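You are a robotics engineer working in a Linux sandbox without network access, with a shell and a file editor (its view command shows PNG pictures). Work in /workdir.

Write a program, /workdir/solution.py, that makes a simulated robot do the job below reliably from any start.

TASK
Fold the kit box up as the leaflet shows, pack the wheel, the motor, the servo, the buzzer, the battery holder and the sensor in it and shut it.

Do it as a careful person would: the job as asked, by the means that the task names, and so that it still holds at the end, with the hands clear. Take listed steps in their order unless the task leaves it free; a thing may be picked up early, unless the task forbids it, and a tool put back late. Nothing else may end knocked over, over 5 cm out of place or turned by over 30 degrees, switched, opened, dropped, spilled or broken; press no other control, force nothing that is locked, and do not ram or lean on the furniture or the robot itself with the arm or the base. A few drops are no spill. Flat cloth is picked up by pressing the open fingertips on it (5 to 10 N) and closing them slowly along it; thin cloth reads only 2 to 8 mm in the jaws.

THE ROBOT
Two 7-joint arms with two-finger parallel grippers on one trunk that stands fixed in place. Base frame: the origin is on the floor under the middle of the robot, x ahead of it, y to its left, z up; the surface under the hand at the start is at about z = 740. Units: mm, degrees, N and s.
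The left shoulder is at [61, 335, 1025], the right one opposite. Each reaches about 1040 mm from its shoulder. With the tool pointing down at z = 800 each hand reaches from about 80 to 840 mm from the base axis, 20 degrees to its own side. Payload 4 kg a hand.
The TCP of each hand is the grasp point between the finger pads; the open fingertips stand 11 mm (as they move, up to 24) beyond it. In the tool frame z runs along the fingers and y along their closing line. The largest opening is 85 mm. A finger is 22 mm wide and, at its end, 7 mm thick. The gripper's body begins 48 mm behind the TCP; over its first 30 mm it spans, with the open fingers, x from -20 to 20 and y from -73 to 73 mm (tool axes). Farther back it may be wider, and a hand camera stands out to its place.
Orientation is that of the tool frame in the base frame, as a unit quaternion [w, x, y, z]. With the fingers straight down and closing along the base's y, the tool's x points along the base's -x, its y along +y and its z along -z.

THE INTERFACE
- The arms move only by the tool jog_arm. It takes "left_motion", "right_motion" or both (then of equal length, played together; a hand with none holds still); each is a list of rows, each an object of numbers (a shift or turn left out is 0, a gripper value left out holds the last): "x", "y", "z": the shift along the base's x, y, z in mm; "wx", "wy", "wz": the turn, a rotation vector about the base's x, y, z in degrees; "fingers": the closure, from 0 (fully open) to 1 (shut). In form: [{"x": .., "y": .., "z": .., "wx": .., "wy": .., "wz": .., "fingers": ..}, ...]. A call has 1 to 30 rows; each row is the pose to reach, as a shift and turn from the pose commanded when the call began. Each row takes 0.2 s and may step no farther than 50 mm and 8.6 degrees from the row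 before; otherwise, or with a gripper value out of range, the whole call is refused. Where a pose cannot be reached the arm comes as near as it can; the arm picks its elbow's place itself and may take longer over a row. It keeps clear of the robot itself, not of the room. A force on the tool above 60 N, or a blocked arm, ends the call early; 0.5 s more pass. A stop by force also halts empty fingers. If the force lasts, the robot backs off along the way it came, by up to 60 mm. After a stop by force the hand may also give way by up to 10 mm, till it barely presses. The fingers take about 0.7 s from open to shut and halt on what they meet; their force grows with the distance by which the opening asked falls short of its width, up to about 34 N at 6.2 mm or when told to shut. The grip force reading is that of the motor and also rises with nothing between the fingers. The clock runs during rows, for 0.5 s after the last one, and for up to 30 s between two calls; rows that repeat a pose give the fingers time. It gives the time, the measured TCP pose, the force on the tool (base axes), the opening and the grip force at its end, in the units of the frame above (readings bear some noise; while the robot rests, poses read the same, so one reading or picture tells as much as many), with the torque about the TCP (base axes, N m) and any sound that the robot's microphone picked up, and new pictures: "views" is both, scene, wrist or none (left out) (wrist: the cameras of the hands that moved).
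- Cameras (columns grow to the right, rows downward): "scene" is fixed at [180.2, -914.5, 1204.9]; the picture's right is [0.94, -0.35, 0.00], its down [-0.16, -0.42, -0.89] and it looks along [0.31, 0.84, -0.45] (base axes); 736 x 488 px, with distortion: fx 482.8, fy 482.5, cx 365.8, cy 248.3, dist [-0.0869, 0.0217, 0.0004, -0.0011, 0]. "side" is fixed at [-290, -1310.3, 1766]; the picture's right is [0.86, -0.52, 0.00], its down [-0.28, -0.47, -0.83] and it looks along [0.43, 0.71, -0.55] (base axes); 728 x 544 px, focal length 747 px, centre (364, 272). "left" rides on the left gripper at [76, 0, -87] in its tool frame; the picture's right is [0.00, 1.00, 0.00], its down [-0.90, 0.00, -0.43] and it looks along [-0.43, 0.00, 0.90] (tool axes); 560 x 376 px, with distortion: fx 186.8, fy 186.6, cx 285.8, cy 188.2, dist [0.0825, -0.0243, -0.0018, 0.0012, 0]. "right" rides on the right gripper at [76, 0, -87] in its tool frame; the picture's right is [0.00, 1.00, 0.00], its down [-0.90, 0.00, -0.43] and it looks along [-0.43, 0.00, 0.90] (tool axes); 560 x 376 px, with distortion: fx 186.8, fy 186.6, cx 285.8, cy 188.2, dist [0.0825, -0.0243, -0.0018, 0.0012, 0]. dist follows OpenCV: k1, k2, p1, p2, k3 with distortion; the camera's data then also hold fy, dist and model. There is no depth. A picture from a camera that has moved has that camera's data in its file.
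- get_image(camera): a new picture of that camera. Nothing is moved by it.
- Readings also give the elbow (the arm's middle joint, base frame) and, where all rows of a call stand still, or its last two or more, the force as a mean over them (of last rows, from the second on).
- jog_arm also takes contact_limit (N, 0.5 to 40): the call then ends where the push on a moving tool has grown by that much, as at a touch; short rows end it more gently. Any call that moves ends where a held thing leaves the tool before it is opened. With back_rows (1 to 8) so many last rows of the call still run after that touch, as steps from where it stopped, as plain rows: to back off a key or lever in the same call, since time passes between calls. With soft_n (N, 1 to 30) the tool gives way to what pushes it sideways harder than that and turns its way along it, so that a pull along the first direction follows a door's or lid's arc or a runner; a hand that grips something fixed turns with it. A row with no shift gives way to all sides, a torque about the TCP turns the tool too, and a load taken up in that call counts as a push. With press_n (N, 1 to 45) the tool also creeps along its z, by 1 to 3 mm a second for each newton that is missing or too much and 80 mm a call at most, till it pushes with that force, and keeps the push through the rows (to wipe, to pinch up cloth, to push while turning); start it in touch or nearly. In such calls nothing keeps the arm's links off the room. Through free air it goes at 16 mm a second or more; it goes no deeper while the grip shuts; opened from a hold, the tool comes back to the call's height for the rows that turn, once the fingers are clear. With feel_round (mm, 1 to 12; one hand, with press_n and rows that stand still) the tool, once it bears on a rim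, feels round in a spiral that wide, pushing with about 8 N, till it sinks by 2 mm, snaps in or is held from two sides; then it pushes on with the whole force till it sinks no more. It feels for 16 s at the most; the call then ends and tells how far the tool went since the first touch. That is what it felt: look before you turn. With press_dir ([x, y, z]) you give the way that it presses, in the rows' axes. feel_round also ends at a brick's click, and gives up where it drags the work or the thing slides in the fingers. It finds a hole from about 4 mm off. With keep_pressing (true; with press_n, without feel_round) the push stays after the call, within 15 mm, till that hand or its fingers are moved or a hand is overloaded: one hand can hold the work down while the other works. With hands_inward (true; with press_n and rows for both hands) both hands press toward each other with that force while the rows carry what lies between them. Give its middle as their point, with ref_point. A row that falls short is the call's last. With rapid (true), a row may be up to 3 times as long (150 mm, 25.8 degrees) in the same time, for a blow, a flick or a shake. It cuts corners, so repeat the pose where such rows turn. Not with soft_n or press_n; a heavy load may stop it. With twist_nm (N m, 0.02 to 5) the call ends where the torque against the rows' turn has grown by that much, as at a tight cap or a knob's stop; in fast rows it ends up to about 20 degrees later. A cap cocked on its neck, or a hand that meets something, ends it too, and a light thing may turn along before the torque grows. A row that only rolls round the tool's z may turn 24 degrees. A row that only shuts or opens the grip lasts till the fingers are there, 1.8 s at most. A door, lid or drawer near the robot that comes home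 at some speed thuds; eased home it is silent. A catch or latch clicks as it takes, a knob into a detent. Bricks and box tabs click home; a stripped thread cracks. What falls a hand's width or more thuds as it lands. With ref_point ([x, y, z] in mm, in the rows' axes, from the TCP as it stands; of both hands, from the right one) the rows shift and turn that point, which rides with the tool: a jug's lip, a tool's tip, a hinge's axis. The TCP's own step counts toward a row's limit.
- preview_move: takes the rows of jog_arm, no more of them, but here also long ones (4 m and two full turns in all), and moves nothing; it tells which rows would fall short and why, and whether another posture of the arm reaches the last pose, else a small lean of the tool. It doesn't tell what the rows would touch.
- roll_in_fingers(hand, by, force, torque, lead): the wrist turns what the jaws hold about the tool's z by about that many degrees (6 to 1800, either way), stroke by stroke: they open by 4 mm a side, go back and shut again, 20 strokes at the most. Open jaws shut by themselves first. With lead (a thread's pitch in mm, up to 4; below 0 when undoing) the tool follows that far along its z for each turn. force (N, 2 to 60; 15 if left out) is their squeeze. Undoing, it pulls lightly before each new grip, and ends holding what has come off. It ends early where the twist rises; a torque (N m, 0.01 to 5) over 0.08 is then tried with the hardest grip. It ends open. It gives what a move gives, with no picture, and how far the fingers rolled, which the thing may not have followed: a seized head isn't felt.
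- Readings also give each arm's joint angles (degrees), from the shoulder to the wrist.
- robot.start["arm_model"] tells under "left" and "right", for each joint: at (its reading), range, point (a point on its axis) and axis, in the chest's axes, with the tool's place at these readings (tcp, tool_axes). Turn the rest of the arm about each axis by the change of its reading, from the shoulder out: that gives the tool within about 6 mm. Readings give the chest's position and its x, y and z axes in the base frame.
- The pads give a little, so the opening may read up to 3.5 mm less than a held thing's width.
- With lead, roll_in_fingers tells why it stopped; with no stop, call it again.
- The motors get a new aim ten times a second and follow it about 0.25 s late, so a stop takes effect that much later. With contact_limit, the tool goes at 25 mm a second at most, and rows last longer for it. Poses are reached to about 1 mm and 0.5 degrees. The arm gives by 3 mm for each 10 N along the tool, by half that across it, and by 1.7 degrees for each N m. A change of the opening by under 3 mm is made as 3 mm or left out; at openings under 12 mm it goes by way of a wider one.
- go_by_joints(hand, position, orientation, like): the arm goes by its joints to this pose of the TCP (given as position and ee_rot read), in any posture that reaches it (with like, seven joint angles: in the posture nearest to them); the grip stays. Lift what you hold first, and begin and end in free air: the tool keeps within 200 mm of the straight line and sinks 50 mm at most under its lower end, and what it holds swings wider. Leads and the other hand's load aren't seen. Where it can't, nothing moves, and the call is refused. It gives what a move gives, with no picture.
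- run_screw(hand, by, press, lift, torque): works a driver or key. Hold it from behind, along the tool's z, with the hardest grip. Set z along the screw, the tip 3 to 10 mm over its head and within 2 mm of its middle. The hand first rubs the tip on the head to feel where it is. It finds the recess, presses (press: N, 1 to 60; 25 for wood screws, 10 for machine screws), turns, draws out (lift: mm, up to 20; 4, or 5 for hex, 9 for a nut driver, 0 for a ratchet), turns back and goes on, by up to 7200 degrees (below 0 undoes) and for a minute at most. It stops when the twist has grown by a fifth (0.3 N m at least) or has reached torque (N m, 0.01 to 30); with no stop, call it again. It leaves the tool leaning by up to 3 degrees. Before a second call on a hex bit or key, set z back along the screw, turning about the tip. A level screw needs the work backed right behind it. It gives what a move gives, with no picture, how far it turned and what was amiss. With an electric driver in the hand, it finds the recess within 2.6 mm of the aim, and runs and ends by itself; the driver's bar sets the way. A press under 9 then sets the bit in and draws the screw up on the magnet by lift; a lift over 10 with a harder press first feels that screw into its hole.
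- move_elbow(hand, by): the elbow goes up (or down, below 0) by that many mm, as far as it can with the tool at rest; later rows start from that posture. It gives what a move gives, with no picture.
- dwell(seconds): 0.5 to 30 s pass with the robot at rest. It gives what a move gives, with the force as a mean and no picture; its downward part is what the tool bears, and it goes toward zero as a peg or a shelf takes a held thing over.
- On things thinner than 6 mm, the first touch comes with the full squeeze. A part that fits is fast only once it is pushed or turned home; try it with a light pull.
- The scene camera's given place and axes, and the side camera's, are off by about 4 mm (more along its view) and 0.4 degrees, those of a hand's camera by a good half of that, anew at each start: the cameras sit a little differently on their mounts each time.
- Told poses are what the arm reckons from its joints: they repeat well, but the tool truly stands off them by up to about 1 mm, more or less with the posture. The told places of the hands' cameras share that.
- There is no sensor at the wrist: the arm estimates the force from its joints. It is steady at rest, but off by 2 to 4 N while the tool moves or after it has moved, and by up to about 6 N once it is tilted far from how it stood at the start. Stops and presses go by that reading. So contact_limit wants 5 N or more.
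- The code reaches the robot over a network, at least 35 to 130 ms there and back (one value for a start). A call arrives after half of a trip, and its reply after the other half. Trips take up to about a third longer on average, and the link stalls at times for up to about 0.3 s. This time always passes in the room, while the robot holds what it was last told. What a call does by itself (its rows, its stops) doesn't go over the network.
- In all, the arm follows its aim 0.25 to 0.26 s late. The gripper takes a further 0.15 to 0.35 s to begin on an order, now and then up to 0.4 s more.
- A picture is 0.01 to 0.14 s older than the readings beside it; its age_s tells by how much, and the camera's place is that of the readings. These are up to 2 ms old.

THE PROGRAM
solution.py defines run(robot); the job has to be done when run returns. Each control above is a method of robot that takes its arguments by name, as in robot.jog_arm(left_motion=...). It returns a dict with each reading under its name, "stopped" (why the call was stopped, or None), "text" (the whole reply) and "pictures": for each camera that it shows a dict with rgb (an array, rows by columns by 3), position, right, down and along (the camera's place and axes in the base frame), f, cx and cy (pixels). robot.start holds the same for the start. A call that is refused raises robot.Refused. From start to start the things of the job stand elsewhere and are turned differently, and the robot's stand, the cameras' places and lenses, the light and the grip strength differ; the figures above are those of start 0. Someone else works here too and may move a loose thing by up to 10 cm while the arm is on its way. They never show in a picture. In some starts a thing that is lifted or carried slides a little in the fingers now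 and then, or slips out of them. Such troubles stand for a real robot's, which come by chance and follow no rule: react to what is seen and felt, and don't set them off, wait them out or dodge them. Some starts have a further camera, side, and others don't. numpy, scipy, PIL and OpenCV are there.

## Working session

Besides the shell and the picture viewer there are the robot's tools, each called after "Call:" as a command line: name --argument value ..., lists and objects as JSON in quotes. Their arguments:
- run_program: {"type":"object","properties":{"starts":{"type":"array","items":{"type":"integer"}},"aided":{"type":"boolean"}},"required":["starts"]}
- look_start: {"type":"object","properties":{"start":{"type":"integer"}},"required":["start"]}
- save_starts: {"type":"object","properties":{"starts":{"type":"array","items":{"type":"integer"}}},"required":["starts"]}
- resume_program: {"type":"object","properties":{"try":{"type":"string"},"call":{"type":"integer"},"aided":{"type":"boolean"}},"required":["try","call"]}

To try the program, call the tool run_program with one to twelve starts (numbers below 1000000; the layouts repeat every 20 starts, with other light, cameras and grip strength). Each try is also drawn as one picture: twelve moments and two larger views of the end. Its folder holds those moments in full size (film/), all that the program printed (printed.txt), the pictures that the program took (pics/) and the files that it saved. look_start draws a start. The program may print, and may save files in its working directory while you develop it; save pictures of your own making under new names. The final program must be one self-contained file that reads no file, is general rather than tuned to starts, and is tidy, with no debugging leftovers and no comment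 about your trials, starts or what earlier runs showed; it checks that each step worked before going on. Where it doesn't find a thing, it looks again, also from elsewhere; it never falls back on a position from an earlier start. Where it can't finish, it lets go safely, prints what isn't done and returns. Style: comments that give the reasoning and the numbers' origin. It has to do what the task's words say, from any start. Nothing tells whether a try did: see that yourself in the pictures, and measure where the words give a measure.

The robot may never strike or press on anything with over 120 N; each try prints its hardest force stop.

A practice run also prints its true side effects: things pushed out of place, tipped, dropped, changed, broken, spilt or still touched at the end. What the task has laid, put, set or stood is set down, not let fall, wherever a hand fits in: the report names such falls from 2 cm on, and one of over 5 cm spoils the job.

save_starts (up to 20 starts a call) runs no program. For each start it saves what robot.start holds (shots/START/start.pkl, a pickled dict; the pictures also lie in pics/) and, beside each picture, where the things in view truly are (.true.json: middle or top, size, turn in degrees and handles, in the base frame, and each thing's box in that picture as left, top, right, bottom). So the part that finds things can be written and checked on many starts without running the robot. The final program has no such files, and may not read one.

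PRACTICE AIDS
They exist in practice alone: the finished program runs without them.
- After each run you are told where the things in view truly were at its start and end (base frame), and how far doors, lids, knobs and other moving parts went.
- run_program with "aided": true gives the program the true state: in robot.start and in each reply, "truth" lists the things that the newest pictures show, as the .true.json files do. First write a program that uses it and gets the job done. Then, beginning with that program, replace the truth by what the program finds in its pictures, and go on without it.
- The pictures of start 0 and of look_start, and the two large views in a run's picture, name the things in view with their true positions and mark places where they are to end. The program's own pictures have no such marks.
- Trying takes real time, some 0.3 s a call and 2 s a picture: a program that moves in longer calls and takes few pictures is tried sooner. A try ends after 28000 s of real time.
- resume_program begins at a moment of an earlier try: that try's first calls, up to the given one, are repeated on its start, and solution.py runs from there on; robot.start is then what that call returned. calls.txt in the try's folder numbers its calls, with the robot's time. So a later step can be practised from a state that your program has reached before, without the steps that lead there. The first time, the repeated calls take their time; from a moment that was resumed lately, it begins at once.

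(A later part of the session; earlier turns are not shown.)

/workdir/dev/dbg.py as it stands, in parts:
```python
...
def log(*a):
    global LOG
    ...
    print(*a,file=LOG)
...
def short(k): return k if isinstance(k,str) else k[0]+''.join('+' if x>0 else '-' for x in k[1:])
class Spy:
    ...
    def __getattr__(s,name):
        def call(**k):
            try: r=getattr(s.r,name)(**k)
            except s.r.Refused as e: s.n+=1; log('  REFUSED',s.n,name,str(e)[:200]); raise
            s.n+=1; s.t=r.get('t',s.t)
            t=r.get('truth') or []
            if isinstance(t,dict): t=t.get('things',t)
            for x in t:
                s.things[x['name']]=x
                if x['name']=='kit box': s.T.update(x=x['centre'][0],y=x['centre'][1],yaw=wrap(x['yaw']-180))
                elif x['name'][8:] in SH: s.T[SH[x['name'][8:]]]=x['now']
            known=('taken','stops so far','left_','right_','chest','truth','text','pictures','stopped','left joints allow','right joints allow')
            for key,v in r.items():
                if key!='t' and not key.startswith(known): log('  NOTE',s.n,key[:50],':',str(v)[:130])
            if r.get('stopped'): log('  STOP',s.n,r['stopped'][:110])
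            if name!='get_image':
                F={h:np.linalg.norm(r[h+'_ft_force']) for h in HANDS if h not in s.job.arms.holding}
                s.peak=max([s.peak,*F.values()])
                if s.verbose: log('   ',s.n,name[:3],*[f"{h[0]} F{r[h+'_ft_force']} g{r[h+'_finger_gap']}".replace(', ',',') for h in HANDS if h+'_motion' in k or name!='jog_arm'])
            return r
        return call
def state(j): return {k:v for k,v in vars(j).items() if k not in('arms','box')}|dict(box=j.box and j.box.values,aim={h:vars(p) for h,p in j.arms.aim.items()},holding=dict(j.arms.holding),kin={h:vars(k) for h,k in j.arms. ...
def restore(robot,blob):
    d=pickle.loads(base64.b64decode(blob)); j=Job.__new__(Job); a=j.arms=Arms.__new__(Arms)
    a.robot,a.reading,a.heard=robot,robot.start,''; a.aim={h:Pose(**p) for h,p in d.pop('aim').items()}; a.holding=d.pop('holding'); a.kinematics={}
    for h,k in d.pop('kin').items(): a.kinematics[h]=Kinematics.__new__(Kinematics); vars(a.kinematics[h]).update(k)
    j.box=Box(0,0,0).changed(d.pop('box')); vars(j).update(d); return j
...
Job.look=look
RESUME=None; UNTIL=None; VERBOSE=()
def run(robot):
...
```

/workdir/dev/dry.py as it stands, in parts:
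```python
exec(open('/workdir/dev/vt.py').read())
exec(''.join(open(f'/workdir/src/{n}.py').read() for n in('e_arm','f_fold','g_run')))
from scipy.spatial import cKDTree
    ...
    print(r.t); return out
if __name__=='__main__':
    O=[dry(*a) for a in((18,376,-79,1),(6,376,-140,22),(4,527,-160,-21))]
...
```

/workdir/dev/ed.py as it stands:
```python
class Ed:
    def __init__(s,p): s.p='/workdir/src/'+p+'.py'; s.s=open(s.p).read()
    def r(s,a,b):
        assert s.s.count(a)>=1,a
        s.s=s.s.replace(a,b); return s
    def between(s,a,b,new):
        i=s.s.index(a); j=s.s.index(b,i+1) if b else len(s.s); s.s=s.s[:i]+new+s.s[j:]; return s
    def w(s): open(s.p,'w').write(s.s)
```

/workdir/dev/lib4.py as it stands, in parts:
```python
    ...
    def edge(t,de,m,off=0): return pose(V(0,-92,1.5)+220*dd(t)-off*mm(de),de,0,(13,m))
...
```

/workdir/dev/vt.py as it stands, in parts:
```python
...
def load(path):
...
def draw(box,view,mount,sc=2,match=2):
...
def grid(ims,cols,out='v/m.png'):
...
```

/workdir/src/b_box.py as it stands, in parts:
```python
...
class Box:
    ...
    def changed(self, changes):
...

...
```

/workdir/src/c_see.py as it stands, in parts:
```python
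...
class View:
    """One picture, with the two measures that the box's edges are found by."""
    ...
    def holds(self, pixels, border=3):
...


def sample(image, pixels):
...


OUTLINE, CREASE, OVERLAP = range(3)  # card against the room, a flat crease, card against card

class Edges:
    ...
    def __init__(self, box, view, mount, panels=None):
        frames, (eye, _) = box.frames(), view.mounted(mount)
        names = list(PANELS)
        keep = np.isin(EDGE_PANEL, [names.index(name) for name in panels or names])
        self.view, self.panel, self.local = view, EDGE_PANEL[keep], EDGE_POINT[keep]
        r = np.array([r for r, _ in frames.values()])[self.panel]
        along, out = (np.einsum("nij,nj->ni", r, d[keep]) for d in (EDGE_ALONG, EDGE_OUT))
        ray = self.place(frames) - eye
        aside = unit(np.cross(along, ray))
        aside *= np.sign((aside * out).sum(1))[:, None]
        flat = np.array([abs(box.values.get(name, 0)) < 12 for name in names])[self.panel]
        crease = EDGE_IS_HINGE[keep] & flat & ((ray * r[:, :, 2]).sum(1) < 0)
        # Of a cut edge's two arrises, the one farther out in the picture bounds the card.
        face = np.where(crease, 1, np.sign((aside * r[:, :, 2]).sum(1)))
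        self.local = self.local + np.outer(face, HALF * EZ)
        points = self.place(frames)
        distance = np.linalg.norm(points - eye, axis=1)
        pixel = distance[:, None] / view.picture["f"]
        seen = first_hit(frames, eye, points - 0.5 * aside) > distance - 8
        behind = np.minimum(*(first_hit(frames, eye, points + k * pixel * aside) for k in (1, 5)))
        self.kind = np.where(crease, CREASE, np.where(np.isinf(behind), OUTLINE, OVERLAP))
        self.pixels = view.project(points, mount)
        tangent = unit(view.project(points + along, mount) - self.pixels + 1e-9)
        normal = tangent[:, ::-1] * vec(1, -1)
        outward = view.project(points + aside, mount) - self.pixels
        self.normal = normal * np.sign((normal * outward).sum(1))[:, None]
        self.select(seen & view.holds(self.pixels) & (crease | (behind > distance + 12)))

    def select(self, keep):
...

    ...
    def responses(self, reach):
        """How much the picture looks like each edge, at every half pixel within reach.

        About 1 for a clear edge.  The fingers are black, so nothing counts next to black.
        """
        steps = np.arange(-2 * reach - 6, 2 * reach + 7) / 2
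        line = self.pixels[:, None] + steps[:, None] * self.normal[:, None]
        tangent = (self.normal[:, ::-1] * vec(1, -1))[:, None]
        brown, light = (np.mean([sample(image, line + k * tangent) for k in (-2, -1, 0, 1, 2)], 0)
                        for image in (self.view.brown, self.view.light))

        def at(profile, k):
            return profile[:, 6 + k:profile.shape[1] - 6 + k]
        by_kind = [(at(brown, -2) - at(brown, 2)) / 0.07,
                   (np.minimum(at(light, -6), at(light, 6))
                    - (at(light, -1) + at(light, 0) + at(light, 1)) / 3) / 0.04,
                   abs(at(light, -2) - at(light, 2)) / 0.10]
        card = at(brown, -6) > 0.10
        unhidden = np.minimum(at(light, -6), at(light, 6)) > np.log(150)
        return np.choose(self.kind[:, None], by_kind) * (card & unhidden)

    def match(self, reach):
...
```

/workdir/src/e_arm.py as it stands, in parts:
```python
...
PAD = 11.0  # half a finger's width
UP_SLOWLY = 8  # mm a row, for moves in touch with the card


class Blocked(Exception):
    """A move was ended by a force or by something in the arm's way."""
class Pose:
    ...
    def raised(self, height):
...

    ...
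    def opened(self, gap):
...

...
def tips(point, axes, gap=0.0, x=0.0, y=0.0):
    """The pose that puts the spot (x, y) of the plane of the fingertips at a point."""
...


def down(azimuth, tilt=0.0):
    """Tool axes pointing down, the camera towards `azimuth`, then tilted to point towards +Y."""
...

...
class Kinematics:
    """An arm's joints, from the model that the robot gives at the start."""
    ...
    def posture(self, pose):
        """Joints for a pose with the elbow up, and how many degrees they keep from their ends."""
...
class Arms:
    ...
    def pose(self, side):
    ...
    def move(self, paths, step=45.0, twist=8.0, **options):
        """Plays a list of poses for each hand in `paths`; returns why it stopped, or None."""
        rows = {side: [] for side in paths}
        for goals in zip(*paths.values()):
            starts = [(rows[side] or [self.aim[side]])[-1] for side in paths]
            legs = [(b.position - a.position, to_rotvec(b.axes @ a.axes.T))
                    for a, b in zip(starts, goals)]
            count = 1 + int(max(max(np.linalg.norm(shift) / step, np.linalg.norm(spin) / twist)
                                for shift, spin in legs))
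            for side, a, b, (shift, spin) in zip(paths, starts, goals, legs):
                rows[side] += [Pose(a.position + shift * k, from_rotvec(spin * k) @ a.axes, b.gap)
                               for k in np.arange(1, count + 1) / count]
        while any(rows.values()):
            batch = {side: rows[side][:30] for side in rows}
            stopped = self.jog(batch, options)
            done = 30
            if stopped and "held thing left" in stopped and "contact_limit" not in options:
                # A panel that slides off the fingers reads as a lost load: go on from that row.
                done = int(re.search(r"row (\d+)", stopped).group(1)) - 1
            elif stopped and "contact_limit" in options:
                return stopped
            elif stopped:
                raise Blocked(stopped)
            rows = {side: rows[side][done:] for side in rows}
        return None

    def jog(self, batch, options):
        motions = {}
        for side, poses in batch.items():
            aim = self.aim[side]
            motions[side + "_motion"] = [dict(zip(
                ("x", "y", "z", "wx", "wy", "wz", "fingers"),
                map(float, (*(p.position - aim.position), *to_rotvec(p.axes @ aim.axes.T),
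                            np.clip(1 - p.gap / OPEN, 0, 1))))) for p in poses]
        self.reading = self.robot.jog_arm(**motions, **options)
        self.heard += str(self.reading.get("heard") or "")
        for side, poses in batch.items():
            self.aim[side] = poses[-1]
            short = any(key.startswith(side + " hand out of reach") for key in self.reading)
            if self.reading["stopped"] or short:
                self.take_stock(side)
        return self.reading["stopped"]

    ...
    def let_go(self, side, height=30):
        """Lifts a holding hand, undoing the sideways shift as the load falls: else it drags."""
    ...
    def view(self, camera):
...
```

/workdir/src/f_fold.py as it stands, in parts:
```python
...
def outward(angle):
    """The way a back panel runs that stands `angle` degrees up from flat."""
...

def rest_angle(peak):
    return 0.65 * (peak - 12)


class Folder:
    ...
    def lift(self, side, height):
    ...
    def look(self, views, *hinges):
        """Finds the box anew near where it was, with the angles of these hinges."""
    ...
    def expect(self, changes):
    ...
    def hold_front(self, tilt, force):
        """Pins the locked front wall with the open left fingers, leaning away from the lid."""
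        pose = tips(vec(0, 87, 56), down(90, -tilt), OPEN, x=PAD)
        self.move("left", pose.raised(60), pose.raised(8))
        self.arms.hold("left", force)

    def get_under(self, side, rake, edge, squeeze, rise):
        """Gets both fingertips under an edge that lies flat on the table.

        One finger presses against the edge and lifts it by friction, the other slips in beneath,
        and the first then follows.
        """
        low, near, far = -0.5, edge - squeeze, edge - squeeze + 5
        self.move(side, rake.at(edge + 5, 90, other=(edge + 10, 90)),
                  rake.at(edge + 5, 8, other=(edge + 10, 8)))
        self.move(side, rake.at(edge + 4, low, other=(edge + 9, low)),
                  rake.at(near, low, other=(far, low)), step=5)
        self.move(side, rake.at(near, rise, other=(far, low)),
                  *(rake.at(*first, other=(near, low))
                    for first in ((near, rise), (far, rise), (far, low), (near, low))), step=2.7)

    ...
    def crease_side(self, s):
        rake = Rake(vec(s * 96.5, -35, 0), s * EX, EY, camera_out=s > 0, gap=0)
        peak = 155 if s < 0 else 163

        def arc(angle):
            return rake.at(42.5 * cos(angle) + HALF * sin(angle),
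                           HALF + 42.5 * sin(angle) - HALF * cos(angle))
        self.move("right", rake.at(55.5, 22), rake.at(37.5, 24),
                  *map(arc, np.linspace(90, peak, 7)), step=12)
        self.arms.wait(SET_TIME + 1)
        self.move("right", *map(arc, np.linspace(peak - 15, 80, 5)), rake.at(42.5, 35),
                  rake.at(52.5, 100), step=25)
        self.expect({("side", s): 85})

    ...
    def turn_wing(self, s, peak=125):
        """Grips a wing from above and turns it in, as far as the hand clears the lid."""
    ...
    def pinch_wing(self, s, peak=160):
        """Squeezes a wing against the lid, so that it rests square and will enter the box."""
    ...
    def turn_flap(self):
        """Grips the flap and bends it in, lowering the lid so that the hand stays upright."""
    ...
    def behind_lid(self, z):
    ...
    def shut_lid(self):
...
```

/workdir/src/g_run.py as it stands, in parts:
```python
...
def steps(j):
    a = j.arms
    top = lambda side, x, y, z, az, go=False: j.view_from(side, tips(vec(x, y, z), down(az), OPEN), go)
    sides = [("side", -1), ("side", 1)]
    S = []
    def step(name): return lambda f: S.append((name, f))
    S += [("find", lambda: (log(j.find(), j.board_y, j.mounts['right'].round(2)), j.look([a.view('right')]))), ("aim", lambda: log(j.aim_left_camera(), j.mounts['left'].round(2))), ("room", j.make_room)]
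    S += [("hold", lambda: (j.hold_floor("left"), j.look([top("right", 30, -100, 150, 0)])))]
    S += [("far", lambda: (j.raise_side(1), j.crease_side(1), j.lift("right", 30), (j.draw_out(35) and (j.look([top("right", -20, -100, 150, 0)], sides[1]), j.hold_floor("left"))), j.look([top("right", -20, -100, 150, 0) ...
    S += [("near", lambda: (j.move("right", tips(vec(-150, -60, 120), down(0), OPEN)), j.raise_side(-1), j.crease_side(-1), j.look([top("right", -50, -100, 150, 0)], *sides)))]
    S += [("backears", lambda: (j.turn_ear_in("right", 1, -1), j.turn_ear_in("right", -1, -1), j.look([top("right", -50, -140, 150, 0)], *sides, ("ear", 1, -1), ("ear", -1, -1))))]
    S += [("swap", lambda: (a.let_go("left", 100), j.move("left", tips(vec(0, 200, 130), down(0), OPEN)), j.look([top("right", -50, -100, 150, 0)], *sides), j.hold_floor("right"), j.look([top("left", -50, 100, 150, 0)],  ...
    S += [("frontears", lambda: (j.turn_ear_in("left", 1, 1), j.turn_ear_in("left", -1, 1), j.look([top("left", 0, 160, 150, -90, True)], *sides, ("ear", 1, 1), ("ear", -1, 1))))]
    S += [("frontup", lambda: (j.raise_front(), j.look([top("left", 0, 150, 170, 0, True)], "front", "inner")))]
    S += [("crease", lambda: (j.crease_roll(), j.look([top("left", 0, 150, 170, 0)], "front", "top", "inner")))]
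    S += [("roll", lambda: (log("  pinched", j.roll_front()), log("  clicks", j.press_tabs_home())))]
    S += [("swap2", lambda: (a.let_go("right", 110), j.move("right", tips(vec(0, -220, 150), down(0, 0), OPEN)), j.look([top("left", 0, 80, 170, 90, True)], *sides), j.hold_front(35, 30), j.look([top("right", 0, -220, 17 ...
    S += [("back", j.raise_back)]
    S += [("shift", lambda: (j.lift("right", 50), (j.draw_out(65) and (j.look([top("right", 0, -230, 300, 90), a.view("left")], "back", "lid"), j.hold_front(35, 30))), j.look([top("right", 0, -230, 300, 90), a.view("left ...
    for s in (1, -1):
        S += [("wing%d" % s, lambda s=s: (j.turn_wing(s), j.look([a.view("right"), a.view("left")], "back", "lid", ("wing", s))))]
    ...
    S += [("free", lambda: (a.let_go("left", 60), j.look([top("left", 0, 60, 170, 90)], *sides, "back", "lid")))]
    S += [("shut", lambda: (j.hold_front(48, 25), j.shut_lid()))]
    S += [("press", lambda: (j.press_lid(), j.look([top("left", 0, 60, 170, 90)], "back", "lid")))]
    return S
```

View /workdir/runs/050_start18/film.png

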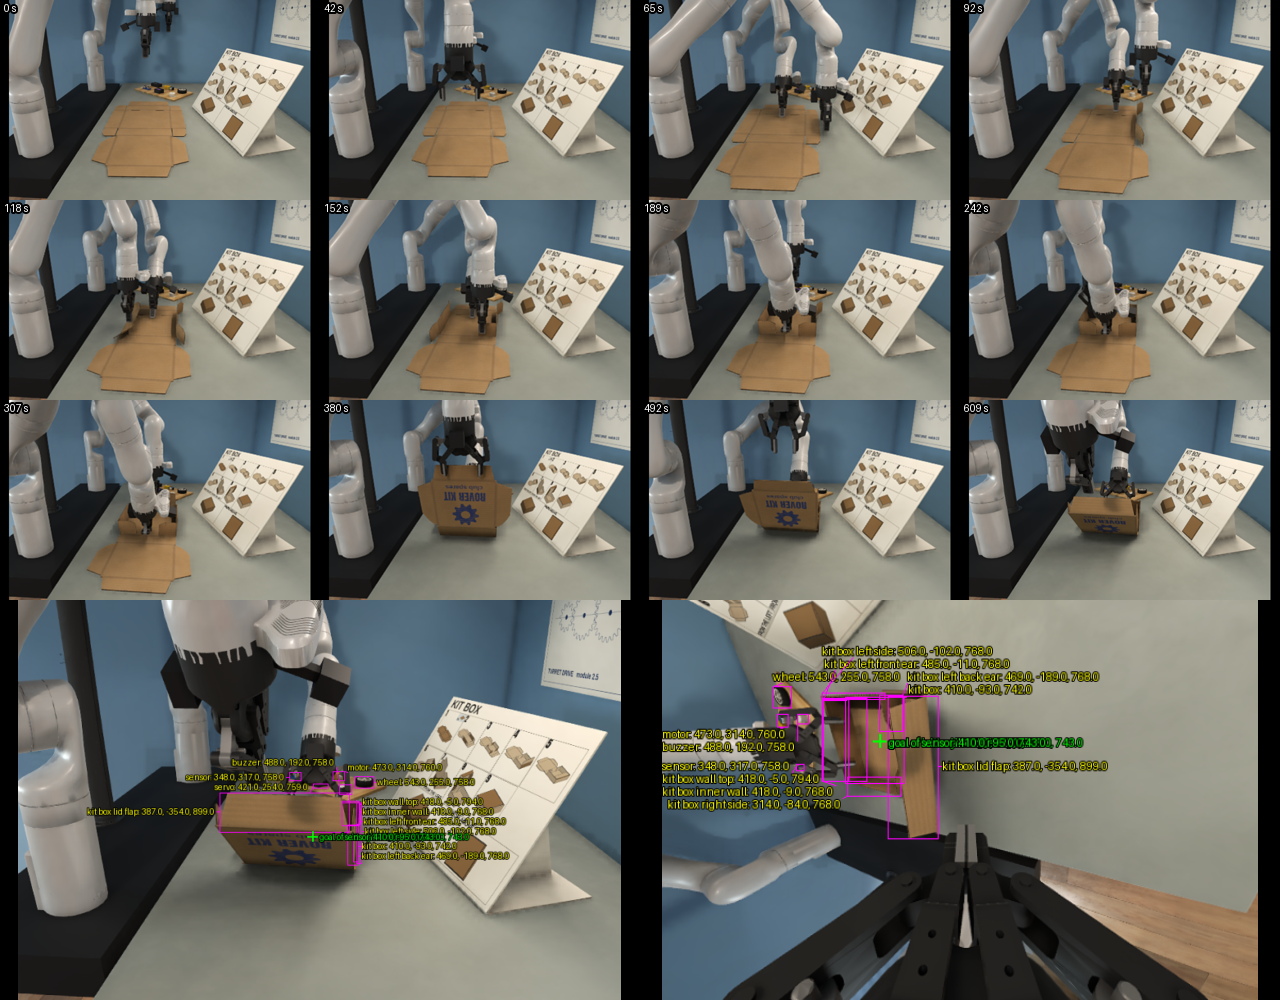

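```bash
cd /workdir; cat > dev/lk.py <<'E'
# lk.py run n1 n2 ... : draw the looks
exec(open('/workdir/dev/vt.py').read())
def looks(run):
    L=[]
    with open(f'/workdir/runs/{run}/looks.pkl','rb') as f:
        while True:
            try: d=pickle.load(f)
            except EOFError: return L
            d['V']=[View(c,{**p,'rgb':cv2.imdecode(p['rgb'],1)}) for c,p in d['views']]; d['box']=Box(0,0,0).changed(d['after']); L.append(d)
if __name__=='__main__':
    L=looks(sys.argv[1]); ims=[]
    for d in L:
        if str(d['n']) in sys.argv[2:]:
            ims+=[draw(d['box'],v,d['mounts'][v.camera],sc=1.5) for v in d['V']]
    grid(ims,2)
E
python3 dev/lk.py 050_start18 188 195 247
```

```text
(no output)
```

View /workdir/v/m.png

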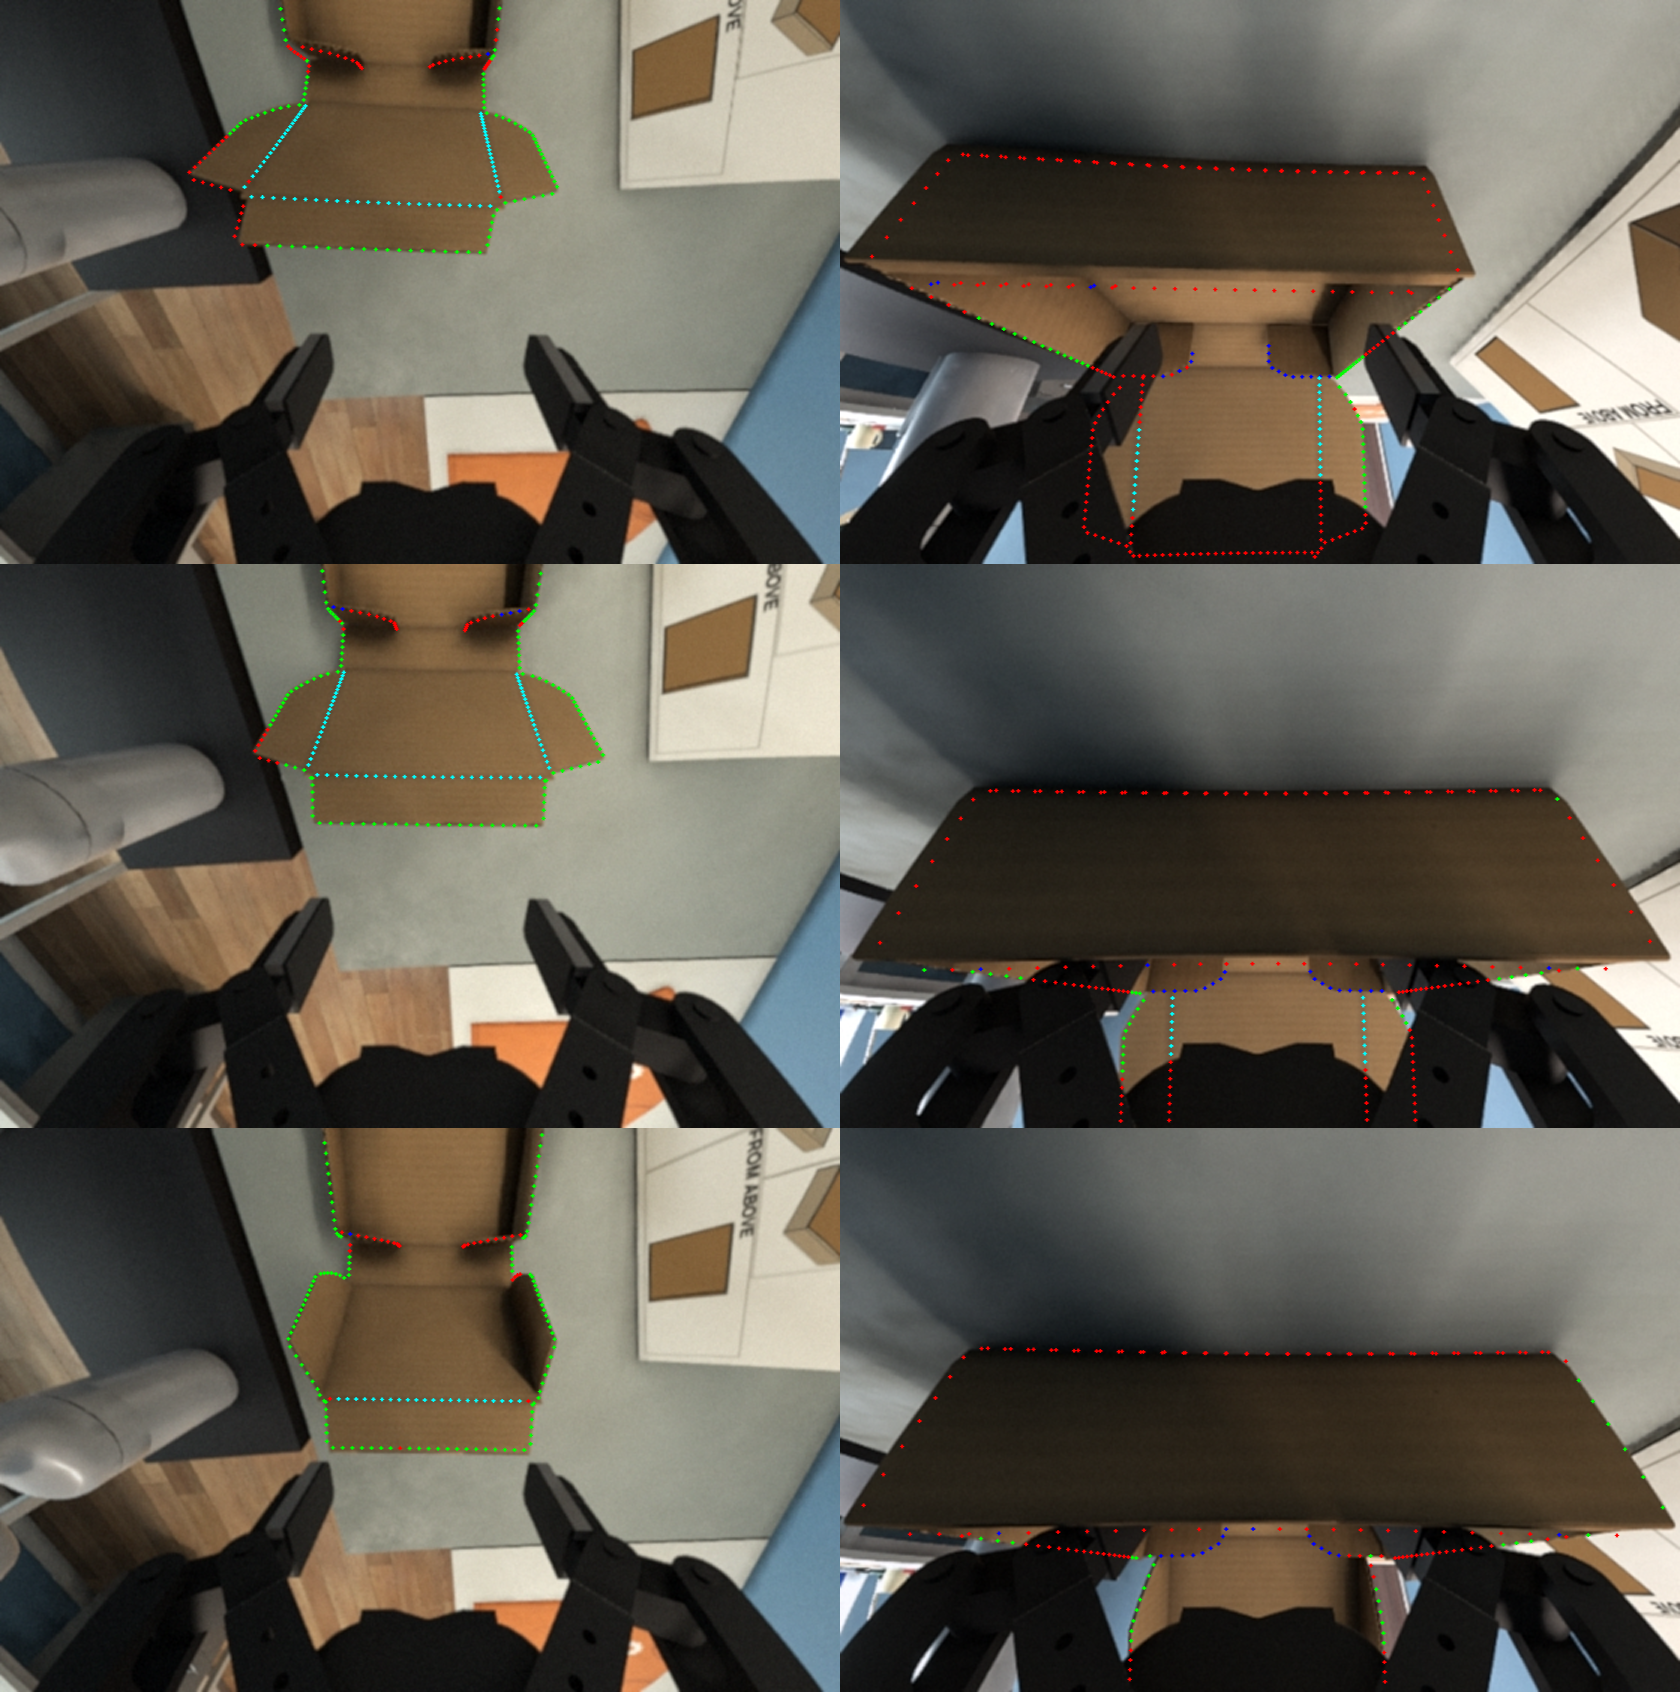

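```bash
cd /workdir; cat > dev/reach.py <<'E'
import pickle,types
exec(''.join(open(f'/workdir/src/{n}.py').read() for n in('a_base','b_box','c_see','e_arm','f_fold')))
np.set_printoptions(suppress=True,precision=1,linewidth=200)
start=pickle.load(open('/workdir/shots/0/start.pkl','rb'))
K={h:Kinematics(start,h) for h in HANDS}
class Rec(Folder):
    def __init__(s,box):
        s.box=box; s.P=[]; s.arms=types.SimpleNamespace(wait=lambda t:0,gap=lambda h:0,let_go=lambda *a:0,hold=lambda *a:0,ease=lambda *a:0,heard='',move=lambda paths,**k:[s.P.append((h,p)) for h,ps in paths.items() for p in ps])
    def travel(s,side,pose): s.P.append((side,pose.on(s.box)))
def margin(P):
    w=(999,None)
    for h,p in P:
        j,room=K[h].posture(p); L=K[h].limits; m=np.minimum(j-L[:,0],L[:,1]-j)
        if room<w[0]: w=(room,m.argmin()+1)
    return f'{w[0]:4.0f}j{w[1]}'
if __name__=='__main__':
  print(K['right'].limits.T)
  for name,f in (('pinch-',lambda r:r.pinch_wing(-1)),('pinch+',lambda r:r.pinch_wing(1)),('turn-',lambda r:r.turn_wing(-1)),('turn+',lambda r:r.turn_wing(1)),('flap',lambda r:r.turn_flap()),('shut',lambda r:r.shut_lid())):
    print(name)
    for y in (-120,-180,-240):
        row=[]
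        for x in (380,410,440,470):
            r=Rec(Box(x,y,0).changed(dict(back=38,lid=25))); f(r); row.append(margin(r.P))
        print(y,*row)
E
time python3 dev/reach.py; python3 - <<'E'
import json,glob
for s in range(20):
    T=json.load(open(glob.glob(f'/workdir/shots/{s}/pics/*scene.true.json')[0])); T=T['things'] if isinstance(T,dict) else T
    print(s,[(t['name'][:8],[round(v) for v in t['centre']],round(t.get('yaw',0))) for t in T if t['name'] in('kit box',) or 'leaf' in t['name'] or 'board' in t['name']],end='; ')
E
```

```text
[[-175. -126. -175.    2. -175. -117. -175.]
 [ 175.  126.  175.  145.  175.  117.  175.]]
pinch-
-120   -7j4   -4j4   -0j4    4j4
-180   -0j4    3j4    6j4    9j4
-240    8j4   11j4   13j4   16j4
pinch+
-120   19j7   17j7   15j7   13j7
-180   21j6   18j6   15j6   11j6
-240   17j6   13j6    9j6    3j6
turn-
-120    3j4    6j4   10j4   14j4
-180    8j4   12j4   15j4   19j4
-240   15j4   18j4   21j4   25j4
turn+
-120   16j7   18j7   20j7   23j7
-180   11j7   13j7   16j7   18j7
-240    7j7   10j7   12j7   15j7
flap
-120   24j4   29j4   34j4   34j6
-180   19j4   24j4   30j4   32j6
-240   16j4   21j4   27j4   27j6
shut
-120   15j4   21j4   26j4   32j4
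-180   16j4   21j4   27j4   33j4
-240   16j4   22j4   27j4   33j4
0 [('kit box', [449, -160, 741], 172), ('goods bo', [545, 233, 744], -114)]; 1 [('kit box', [423, -122, 741], 162)]; 2 [('kit box', [467, -45, 741], 165)]; 3 [('kit box', [512, -100, 741], -167), ('goods bo', [506, 289, 744], 89)]; 4 [('kit box', [517, -138, 741], 178), ('goods bo', [513, 237, 744], -112)]; 5 [('kit box', [447, -119, 741], 173), ('goods bo', [488, 213, 744], -94)]; 6 [('kit box', [454, -112, 741], -158), ('goods bo', [542, 246, 744], 157)]; 7 [('kit box', [488, -133, 741], -162), ('goods bo', [479, 282, 744], 168)]; 8 [('kit box', [527, -113, 741], -175), ('goods bo', [522, 272, 744], 69)]; 9 [('kit box', [462, -133, 741], 175), ('box leaf', [750, -75, 873], -96)]; 10 [('kit box', [521, -98, 741], 179), ('goods bo', [514, 237, 744], -77)]; 11 [('kit box', [477, -133, 741], 159), ('goods bo', [551, 284, 744], 130)]; 12 [('kit box', [398, -117, 741], 180), ('box leaf', [702, -98, 873], -80)]; 13 [('kit box', [454, -43, 741], 161)]; 14 [('kit box', [441, -39, 741], -173), ('goods bo', [460, 377, 744], -144)]; 15 [('kit box', [412, -80, 741], -164), ('goods bo', [418, 225, 744], -90)]; 16 [('kit box', [382, -95, 741], 168)]; 17 [('kit box', [458, -98, 741], -179)]; 18 [('kit box', [376, -79, 741], -179)]; 19 [('kit box', [419, -126, 741], -168), ('goods bo', [429, 273, 744], -16)]; 
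real	0m23.826s
user	0m22.056s
sys	0m0.182s
```

```bash
cd /workdir; python3 - <<'E'
import sys; sys.path.insert(0,'dev')
from ed import Ed
Ed('e_arm').r('UP_SLOWLY = 8  # mm a row, for moves in touch with the card\n','').between('        while any(rows.values()):','    def jog(','''        while any(rows.values()):
            stopped = self.jog({side: rows[side][:30] for side in rows}, options)
            if stopped and "contact_limit" in options:
                return stopped
            if stopped and "held thing left" in stopped:
                # A panel that slides off the fingers reads as a lost load: go on from that row.
                done = int(re.search(r"row (\\d+)", stopped).group(1)) - 1
                return self.move({side: rows[side][done:] for side in rows}, step, twist, **options)
            if stopped:
                raise Blocked(stopped)
            rows = {side: rows[side][30:] for side in rows}
        return None

''').w()
Ed('c_see').r('''        self.select(seen & view.holds(self.pixels) & (crease | (behind > distance + 12)))
''','''        # The fingers are black, and so is card in their shade: next to black, nothing can be told.
        beside = self.pixels[:, None] + vec(-3, 3)[:, None] * self.normal[:, None]
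        lit = sample(view.light, beside).min(1) > DARK
        self.select(seen & lit & view.holds(self.pixels) & (crease | (behind > distance + 12)))
''').r('''OUTLINE, CREASE, OVERLAP''','''DARK = np.log(150)  # on the scale of View.light
OUTLINE, CREASE, OVERLAP''').r('> np.log(150)\n        return np.choose','> DARK\n        return np.choose').r('''        About 1 for a clear edge.  The fingers are black, so nothing counts next to black.
''','''        About 1 for a clear edge.
''').w()
Ed('f_fold').r('''    def get_under(''','''    def grip_front(self):
        """Grips the locked front wall from above, to hold the box or to move it."""
        self.travel("left", FRONT_GRIP.opened(50).raised(70))
        self.move("left", FRONT_GRIP.opened(50))
        self.move("left", FRONT_GRIP)
        return self.arms.gap("left")

    def shift_box(self, x, y):
        self.expect({"x": x, "y": y, "yaw": 0})
        self.move("left", FRONT_GRIP, step=15, twist=2)

    def release_front(self):
        self.move("left", FRONT_GRIP.opened(40))
        self.move("left", FRONT_GRIP.opened(40).raised(80))

    def get_under(''').r('''def rest_angle(''','''FRONT_GRIP = tips(vec(0, 88.3, 25), down(0))


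def rest_angle(''').r('tips(vec(0, 87, 56), down(90, -tilt)','tips(vec(0, 88.5, 56), down(90, -tilt)').r('''        self.expect({("side", s): 85})''','''        # Pressed on the flat ends of the blank meanwhile, the ears are left bent outward.
        self.expect({("side", s): 85, ("ear", s, -1): -18, ("ear", s, 1): -18})''').w()
s=open('src/g_run.py').read()
a=s.index('    S += [("shift"'); b=s.index('    S += [("shut"')
s=s[:a]+'''    lidview = lambda go=False: [top("right", 0, -210, 300, 90, go)]
    S += [("shift", lambda: (j.lift("right", 50), j.look(lidview(), "back", "lid"), a.let_go("left", 60), log("  gap", j.grip_front()), j.shift_box(min(j.first_x + 65, 455), -195), j.look(lidview(), "back", "lid")))]
    for s in (1, -1):
        S += [("wing%d" % s, lambda s=s: (j.turn_wing(s), j.look([a.view("right")], "back", "lid", ("wing", s))))]
        S += [("pinch%d" % s, lambda s=s: (j.pinch_wing(s), j.look(lidview(True), "back", "lid", ("wing", s))))]
    S += [("flap", lambda: (j.turn_flap(), j.look([top("right", 0, -240, 280, 0)], "back", "lid", "flap"), j.lift("right", 60)))]
    S += [("free", lambda: (j.shift_box(j.box["x"], -120), j.release_front(), j.look([top("left", 0, 60, 170, 90)], *sides, "back", "lid"), j.travel("right", j.behind_lid(240))))]
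'''+s[b:]
open('src/g_run.py','w').write(s)
E
./mkd "" "" 050_start18 shift
```

```text
resume at call 180
```

Call:
resume_program --try "050_start18" --call 180 --aided true

```text
start 18: the program ran to its end; ended at 601 s after 106 calls; force stops 0; side effects: kit box lid is still touched; picture: runs/051_start18/film.png
truly, at the start (base frame, mm): kit box middle [376.0, -79.0, 741.0], turned -179.0 degrees; wheel middle [543.0, 255.0, 758.0], turned -131.0 degrees; kit box inside top [376.0, -81.0, 743.0], turned -179.0 degrees; motor middle [473.0, 314.0, 760.0], turned -39.0 degrees; servo middle [421.0, 254.0, 759.0], turned -44.0 degrees; buzzer middle [488.0, 192.0, 758.0], turned -46.0 degrees; battery holder middle [401.0, 377.0, 758.0], turned -43.0 degrees; sensor middle [348.0, 317.0, 758.0], turned -38.0 degrees; kit box front wall middle [374.0, 39.0, 741.0], turned to -0.0 degrees (shut 90.0, open 0.0); kit box wall top middle [374.0, 69.0, 741.0], turned to -0.0 degrees (shut 90.0, open 0.0); kit box inner wall middle [373.0, 98.0, 741.0], turned to -0.0 degrees (shut 90.0, open 0.0); kit box left side middle [499.0, -77.0, 741.0], turned to 0.0 degrees (shut 90.0, open 0.0); kit box right side middle [253.0, -81.0, 741.0], turned to 0.0 degrees (shut 90.0, open 0.0); kit box left front ear middle [497.0, 40.0, 741.0], turned to -0.0 degrees (shut 90.0, open 0.0); kit box right front ear middle [251.0, 37.0, 741.0], turned to -0.0 degrees (shut 90.0, open 0.0); kit box back wall middle [378.0, -197.0, 741.0], turned to -0.0 degrees (shut 90.0, open 0.0)
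truly, at the end (base frame, mm): kit box middle [440.0, 15.0, 741.0], turned 180.0 degrees; wheel middle [543.0, 255.0, 758.0], turned -131.0 degrees; kit box inside top [440.0, 13.0, 743.0], turned 180.0 degrees; buzzer middle [488.0, 192.0, 758.0], turned -46.0 degrees; battery holder middle [401.0, 377.0, 758.0], turned -43.0 degrees; sensor middle [348.0, 317.0, 758.0], turned -38.0 degrees; kit box lid middle [440.0, -135.0, 864.0], turned to 30.6 degrees (shut 90.0, open 0.0); kit box lid flap middle [440.0, -139.0, 963.0], turned to 59.1 degrees (shut 90.0, open 0.0); kit box right lid wing middle [343.0, -115.0, 872.0], turned to 75.7 degrees (shut 90.0, open 0.0); kit box left lid wing middle [539.0, -117.0, 872.0], turned to 70.0 degrees (shut 90.0, open 0.0); kit box back wall middle [440.0, -95.0, 761.0], turned to 45.6 degrees (shut 90.0, open 0.0); kit box right back ear middle [372.0, -75.0, 768.0], turned to 86.5 degrees (shut 90.0, open 0.0); kit box left back ear middle [507.0, -75.0, 768.0], turned to 86.8 degrees (shut 90.0, open 0.0); kit box right side middle [344.0, 15.0, 768.0], turned to 89.6 degrees (shut 90.0, open 0.0); kit box left side middle [537.0, 14.0, 768.0], turned to 89.9 degrees (shut 90.0, open 0.0); kit box wall top middle [441.0, 103.0, 794.0], turned to 93.8 degrees (shut 90.0, open 0.0)
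truly, parts that move: kit box front wall turns from 90 (shut) to 0 (open) degrees: -0 at the start, -0 to 90.5 on the way, 89.5 at the end; kit box wall top turns from 90 (shut) to 0 (open) degrees: -0 at the start, -0 to 98.5 on the way, 93.8 at the end; kit box inner wall turns from 90 (shut) to 0 (open) degrees: -0 at the start, -0.3 to 109.1 on the way, 85.5 at the end; kit box left side turns from 90 (shut) to 0 (open) degrees: 0 at the start, 0 to 90.4 on the way, 89.9 at the end; kit box right side turns from 90 (shut) to 0 (open) degrees: 0 at the start, 0 to 89.8 on the way, 89.6 at the end; kit box left front ear turns from 90 (shut) to 0 (open) degrees: -0 at the start, -0 to 92.6 on the way, 89.6 at the end; kit box right front ear turns from 90 (shut) to 0 (open) degrees: -0 at the start, -0 to 94.2 on the way, 89.6 at the end; kit box back wall turns from 90 (shut) to 0 (open) degrees: -0 at the start, -0 to 88.5 on the way, 45.6 at the end
```

```bash
cd /workdir; ./lg 220
```

```text
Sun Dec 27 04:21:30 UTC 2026
=== runs/051_start18
# shift call 180 t=0 real 0
  look 183 397,-134,-3.0 d[0.0, 0.3, 0.3] err[1.0, -0.9, -0.0] q0.94 back=43 lid=28 (top 94) (inner 85)
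  gap 9.5
  look 192 442,-195,0.0 d[0.3, 0.1, 0.0] err[0.6, -1.9, 0.0] q0.90 back=42 lid=27 (top 94) (inner 86)
# wing1 call 192 t=410 real 11
  look 202 441,-194,0.1 d[-0.6, 1.0, 0.1] err[0.0, -0.9, 0.1] q0.85 back=42 lid=25/25 wing+=72/70 (top 94) (inner 86) (flap -9)
# pinch1 call 202 t=432 real 31
  look 216 441,-193,-0.2 d[-0.4, 1.3, -0.3] err[0.6, 0.3, -0.2] q0.83 back=40 lid=29/29 wing+=68/96 (top 94) (inner 86) (flap -9)
# wing-1 call 216 t=476 real 63
  look 226 439,-196,0.7 d[-1.4, -3.3, 0.9] err[-0.8, -3.0, 0.7] q0.66 back=43 lid=26/28 wing-=71/71 (top 94) (inner 86) (flap -9)
# pinch-1 call 226 t=497 real 82
  look 240 441,-192,0.2 d[1.6, 3.6, -0.5] err[-0.1, 0.6, 0.2] q0.60 back=45 lid=24/31 wing-=76/130 (top 94) (inner 86) (flap -9)
# flap call 240 t=523 real 102
  look 253 441,-193,-0.3 d[0.3, -1.1, -0.5] err[1.2, -0.5, -0.3] q0.92 back=15 lid=29/26 flap=54/59 (top 94) (inner 86)
# free call 254 t=550 real 123
  look 259 439,-119,-0.2 d[-2.3, 1.0, -0.2] err[-1.1, -1.0, -0.2] q0.99 side-=90/90 side+=90/90 back=19 lid=20 (inner 86) (flap 59) (ear+- 85)
# shut call 261 t=562 real 130
# press call 281 t=594 real 155
  look 286 439,-89,-0.8 d[-0.4, 30.0, -0.6] err[-1.5, -104.0, -0.8] q0.28 back=89/46 lid=87/31 (top 94) (inner 86) (flap 59) (ear-- 86) (ear+- 87)
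# finished 286 600.5 164
```

View /workdir/runs/051_start18/film.png

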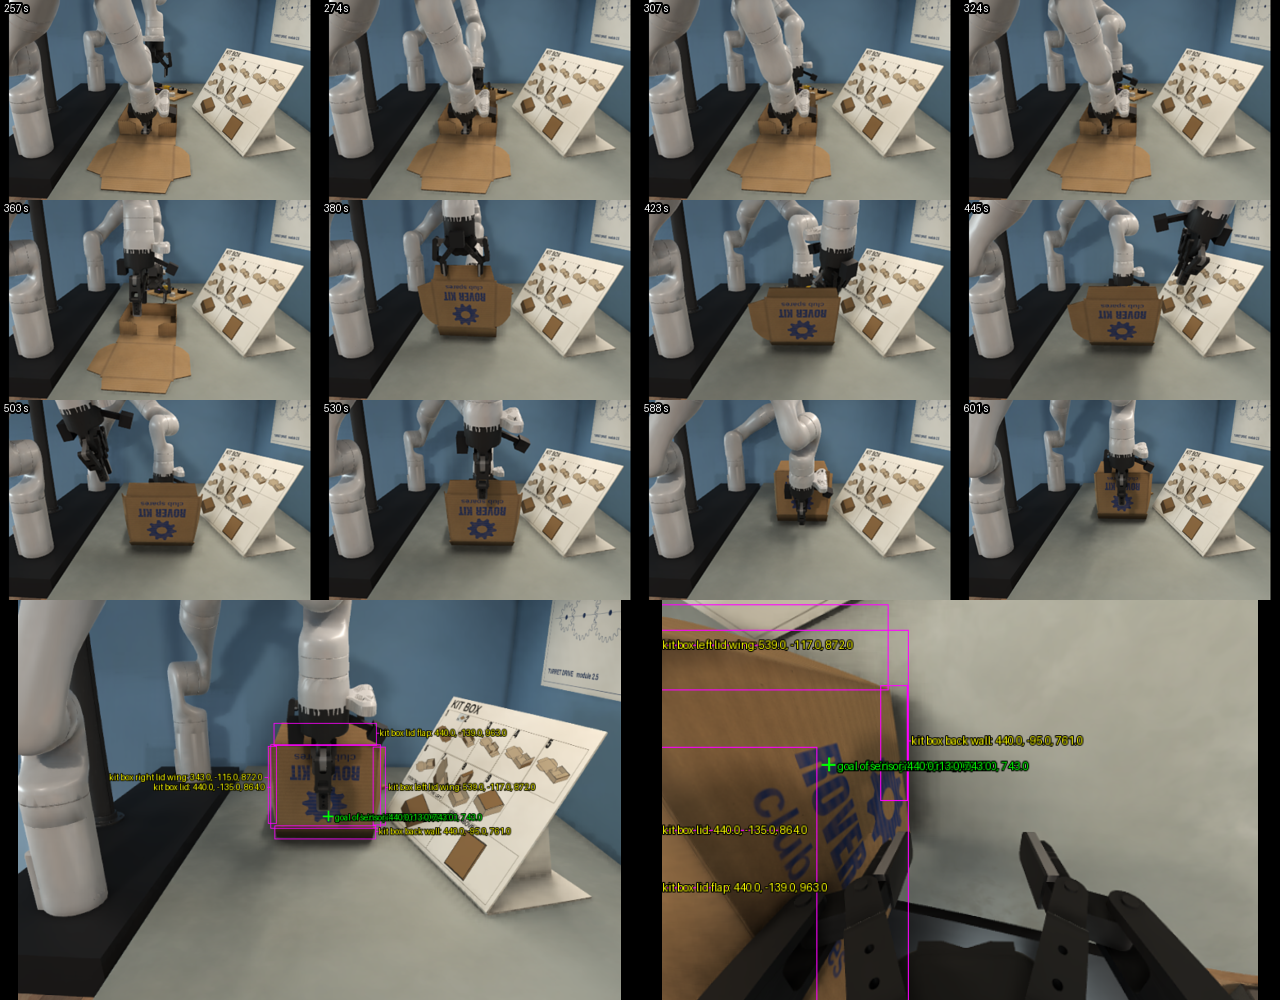

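```bash
cd /workdir; sed -n '203,216p;262,284p' runs/051_start18/calls.txt | cut -c1-230; ls runs/051_start18 runs/051_start18/pics | head -40; grep -n "def shut\|def close" -A45 dev/lib4.py | head -90
```

```text
203 445.1 s go_by_joints
204 446.4 s jog_arm
205 447.5 s jog_arm
206 448.7 s jog_arm
207 449.6 s jog_arm
208 451.1 s jog_arm
209 452.3 s jog_arm
210 453.6 s jog_arm
211 458.1 s dwell
212 460.4 s jog_arm
213 474.2 s go_by_joints
214 475.5 s jog_arm
215 476.4 s jog_arm
216 476.5 s get_image
262 564.0 s jog_arm
263 565.7 s jog_arm
264 566.9 s jog_arm
265 568.0 s jog_arm
266 570.1 s jog_arm
267 574.9 s jog_arm
268 576.6 s jog_arm
269 577.7 s jog_arm
270 578.8 s jog_arm
271 580.2 s jog_arm
272 581.4 s jog_arm
273 582.8 s jog_arm
274 584.1 s jog_arm
275 585.4 s jog_arm
276 586.3 s jog_arm
277 588.5 s jog_arm
278 589.9 s jog_arm
279 591.4 s jog_arm
280 592.7 s jog_arm
281 594.0 s jog_arm
282 595.6 s jog_arm
283 598.0 s jog_arm
284 598.9 s jog_arm
runs/051_start18:
calls.txt
film
film.png
log.txt
looks.pkl
pics
printed.txt
solution.py
states.pkl

runs/051_start18/pics:
222_right.json
222_right.png
232_right.json
232_right.png
243_right.json
243_right.png
259_right.json
259_right.png
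269_right.json
269_right.png
284_right.json
284_right.png
298_right.json
298_right.png
305_left.json
305_left.png
333_left.json
333_left.png
162:def close_lid(b):
163-    c,B=frame(b.last)
164-    def pose(P,de,g,corner):
165-        y=-mm(de); z=-dd(de); f=1-g/85
166-        return c+B@(P+y*(g/2+corner[0])-z*(tipz(f)-corner[1])),B@np.c_[np.cross(y,z),y,z],f
167-    def edge(t,de,m,off=0): return pose(V(0,-92,1.5)+220*dd(t)-off*mm(de),de,0,(13,m))
168-    def on(be,ga,u): return V(0,-92,1.5)+53*dd(be)+u*dd(be+ga)-1.5*mm(be+ga)
169-    def push(be,ga,u,de,g=0):
170-        ps=be+ga-de; k=max(((0,0),(7,0),(13,6)),key=lambda k:k[0]*cosd(ps)-k[1]*sind(ps))
171-        return pose(on(be,ga,u),de,g,k)
172-    def strad(ga,u=60): return jaws(b,c,B,on(90,ga,u)[1:],V(-94.5,44))
173-    def tuck(y,z,tilt=48):
174-        R=B@rx(-tilt)@cam(90); return c+B@V(0,y,z)-R@V(-11,0,11.1),R,0
175-    def R_(w,tag,**k): b.go(right=w,**k); st(b,tag,('right',))
176-    lift(b,'right',40); b.jump('right',*pose(V(0,-360,200),60,0,(13,0))[:2])
177-    R_([pose(V(0,-360,200),60,0,(13,0)),pose(V(0,-360,30),60,0,(13,0)),edge(10,60,15)],'low')
178-    R_([edge(t,de,18) for t,de in((25,60),(40,60),(55,60),(70,58),(85,55))],'up',step=20)
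179-    R_([push(60,38,120,52),push(62,36,45,50)],'down',step=20)
180-    for w in((75,32,45,52),(90,30,45,58),(90,42,50,62),(90,50,55,66,40),(90,62,60,68,80)): R_([push(*w)],w,step=10)
181-    R_([strad(66)],'strad',step=10)
182-    p,R=b.pose('left'); e=B@V(0,1,0); p0=b.cmd['left'][0]; d=p-p0
183-    b.go(left=[(p0+Z*8,R),(p0+Z*15+d*V(.5,.5,0),R),(p0+Z*22+d*V(1,1,0),R)]); b.cmd['left']=b.pose('left'); st(b,'unheld')
184-    log('lifted',b.pose('left')[0]-p)
185-    b.go(left=[tuck(125,80),tuck(120,92)]); st(b,'out')
186-    R_([strad(72.5)],72.5); allang(b,'at',('scene','left'))
187-    b.go(left=[tuck(100,88),tuck(79.5,76)],step=6); st(b,'tuck')
188-    b.go(left=[tuck(80,74)],right=[strad(81)],step=3); st(b,'in')
189-    b.go(left=[tuck(115,95)]); st(b,'back')
190-    R_([strad(90,66)],90,step=3); allang(b,'shut',('scene','left'))
191-    R=B@rx(-25)@cam(90); T=lambda z:(c+B@V(0,72,z)-R@V(11,0,11.1),R,0)
192-    b.go(left=[T(100),T(66)])
193-    for z in(58,54,50): b.go(left=[T(z)]*4); st(b,('press',z))
194-    b.go(left=[T(120)]); st(b,'off')
195-    p,R,f=strad(90,66); b.go(right=[(p+B@V(0,-6,0),R,f),(p+B@V(0,-30,80),R,f)])
196-    b.last=b.r.dwell(seconds=8); allang(b,'end')
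```

```bash
cd /workdir; python3 - <<'E'
s=open('dev/dbg.py').read()
s=s.replace('''                if s.verbose: log('   ',s.n,name[:3],*[f"{h[0]} F{r[h+'_ft_force']} g{r[h+'_finger_gap']}".replace(', ',',') for h in HANDS if h+'_motion' in k or name!='jog_arm'])
''','''                if s.verbose:
                    old=getattr(s,'vT',{}); s.verbose=0
                    for c in CAMS:
                        try: p=s.get_image(camera=c)['pictures'][c]; cv2.imwrite(f'v{s.n}_{c}.png',np.asarray(p['rgb'])[...,::-1])
                        except s.r.Refused: pass
                    s.verbose=1; s.vT={**old,**s.T}
                    log('   ',s.n,name[:3],*[f"{h[0]}{np.round(r[h+'_ft_force']).astype(int).tolist()}g{r[h+'_finger_gap']:.0f}".replace(', ',',') for h in HANDS],*[f"{short(h)}={v:.0f}" for h,v in s.vT.items() if abs(v-old.get(h,999))>1])
''').replace("RESUME=None;","CAMS=('scene','side'); RESUME=None;")
open('dev/dbg.py','w').write(s)
E
./mkd wing-1 pinch1 051_start18 pinch1
```

```text
resume at call 202
```

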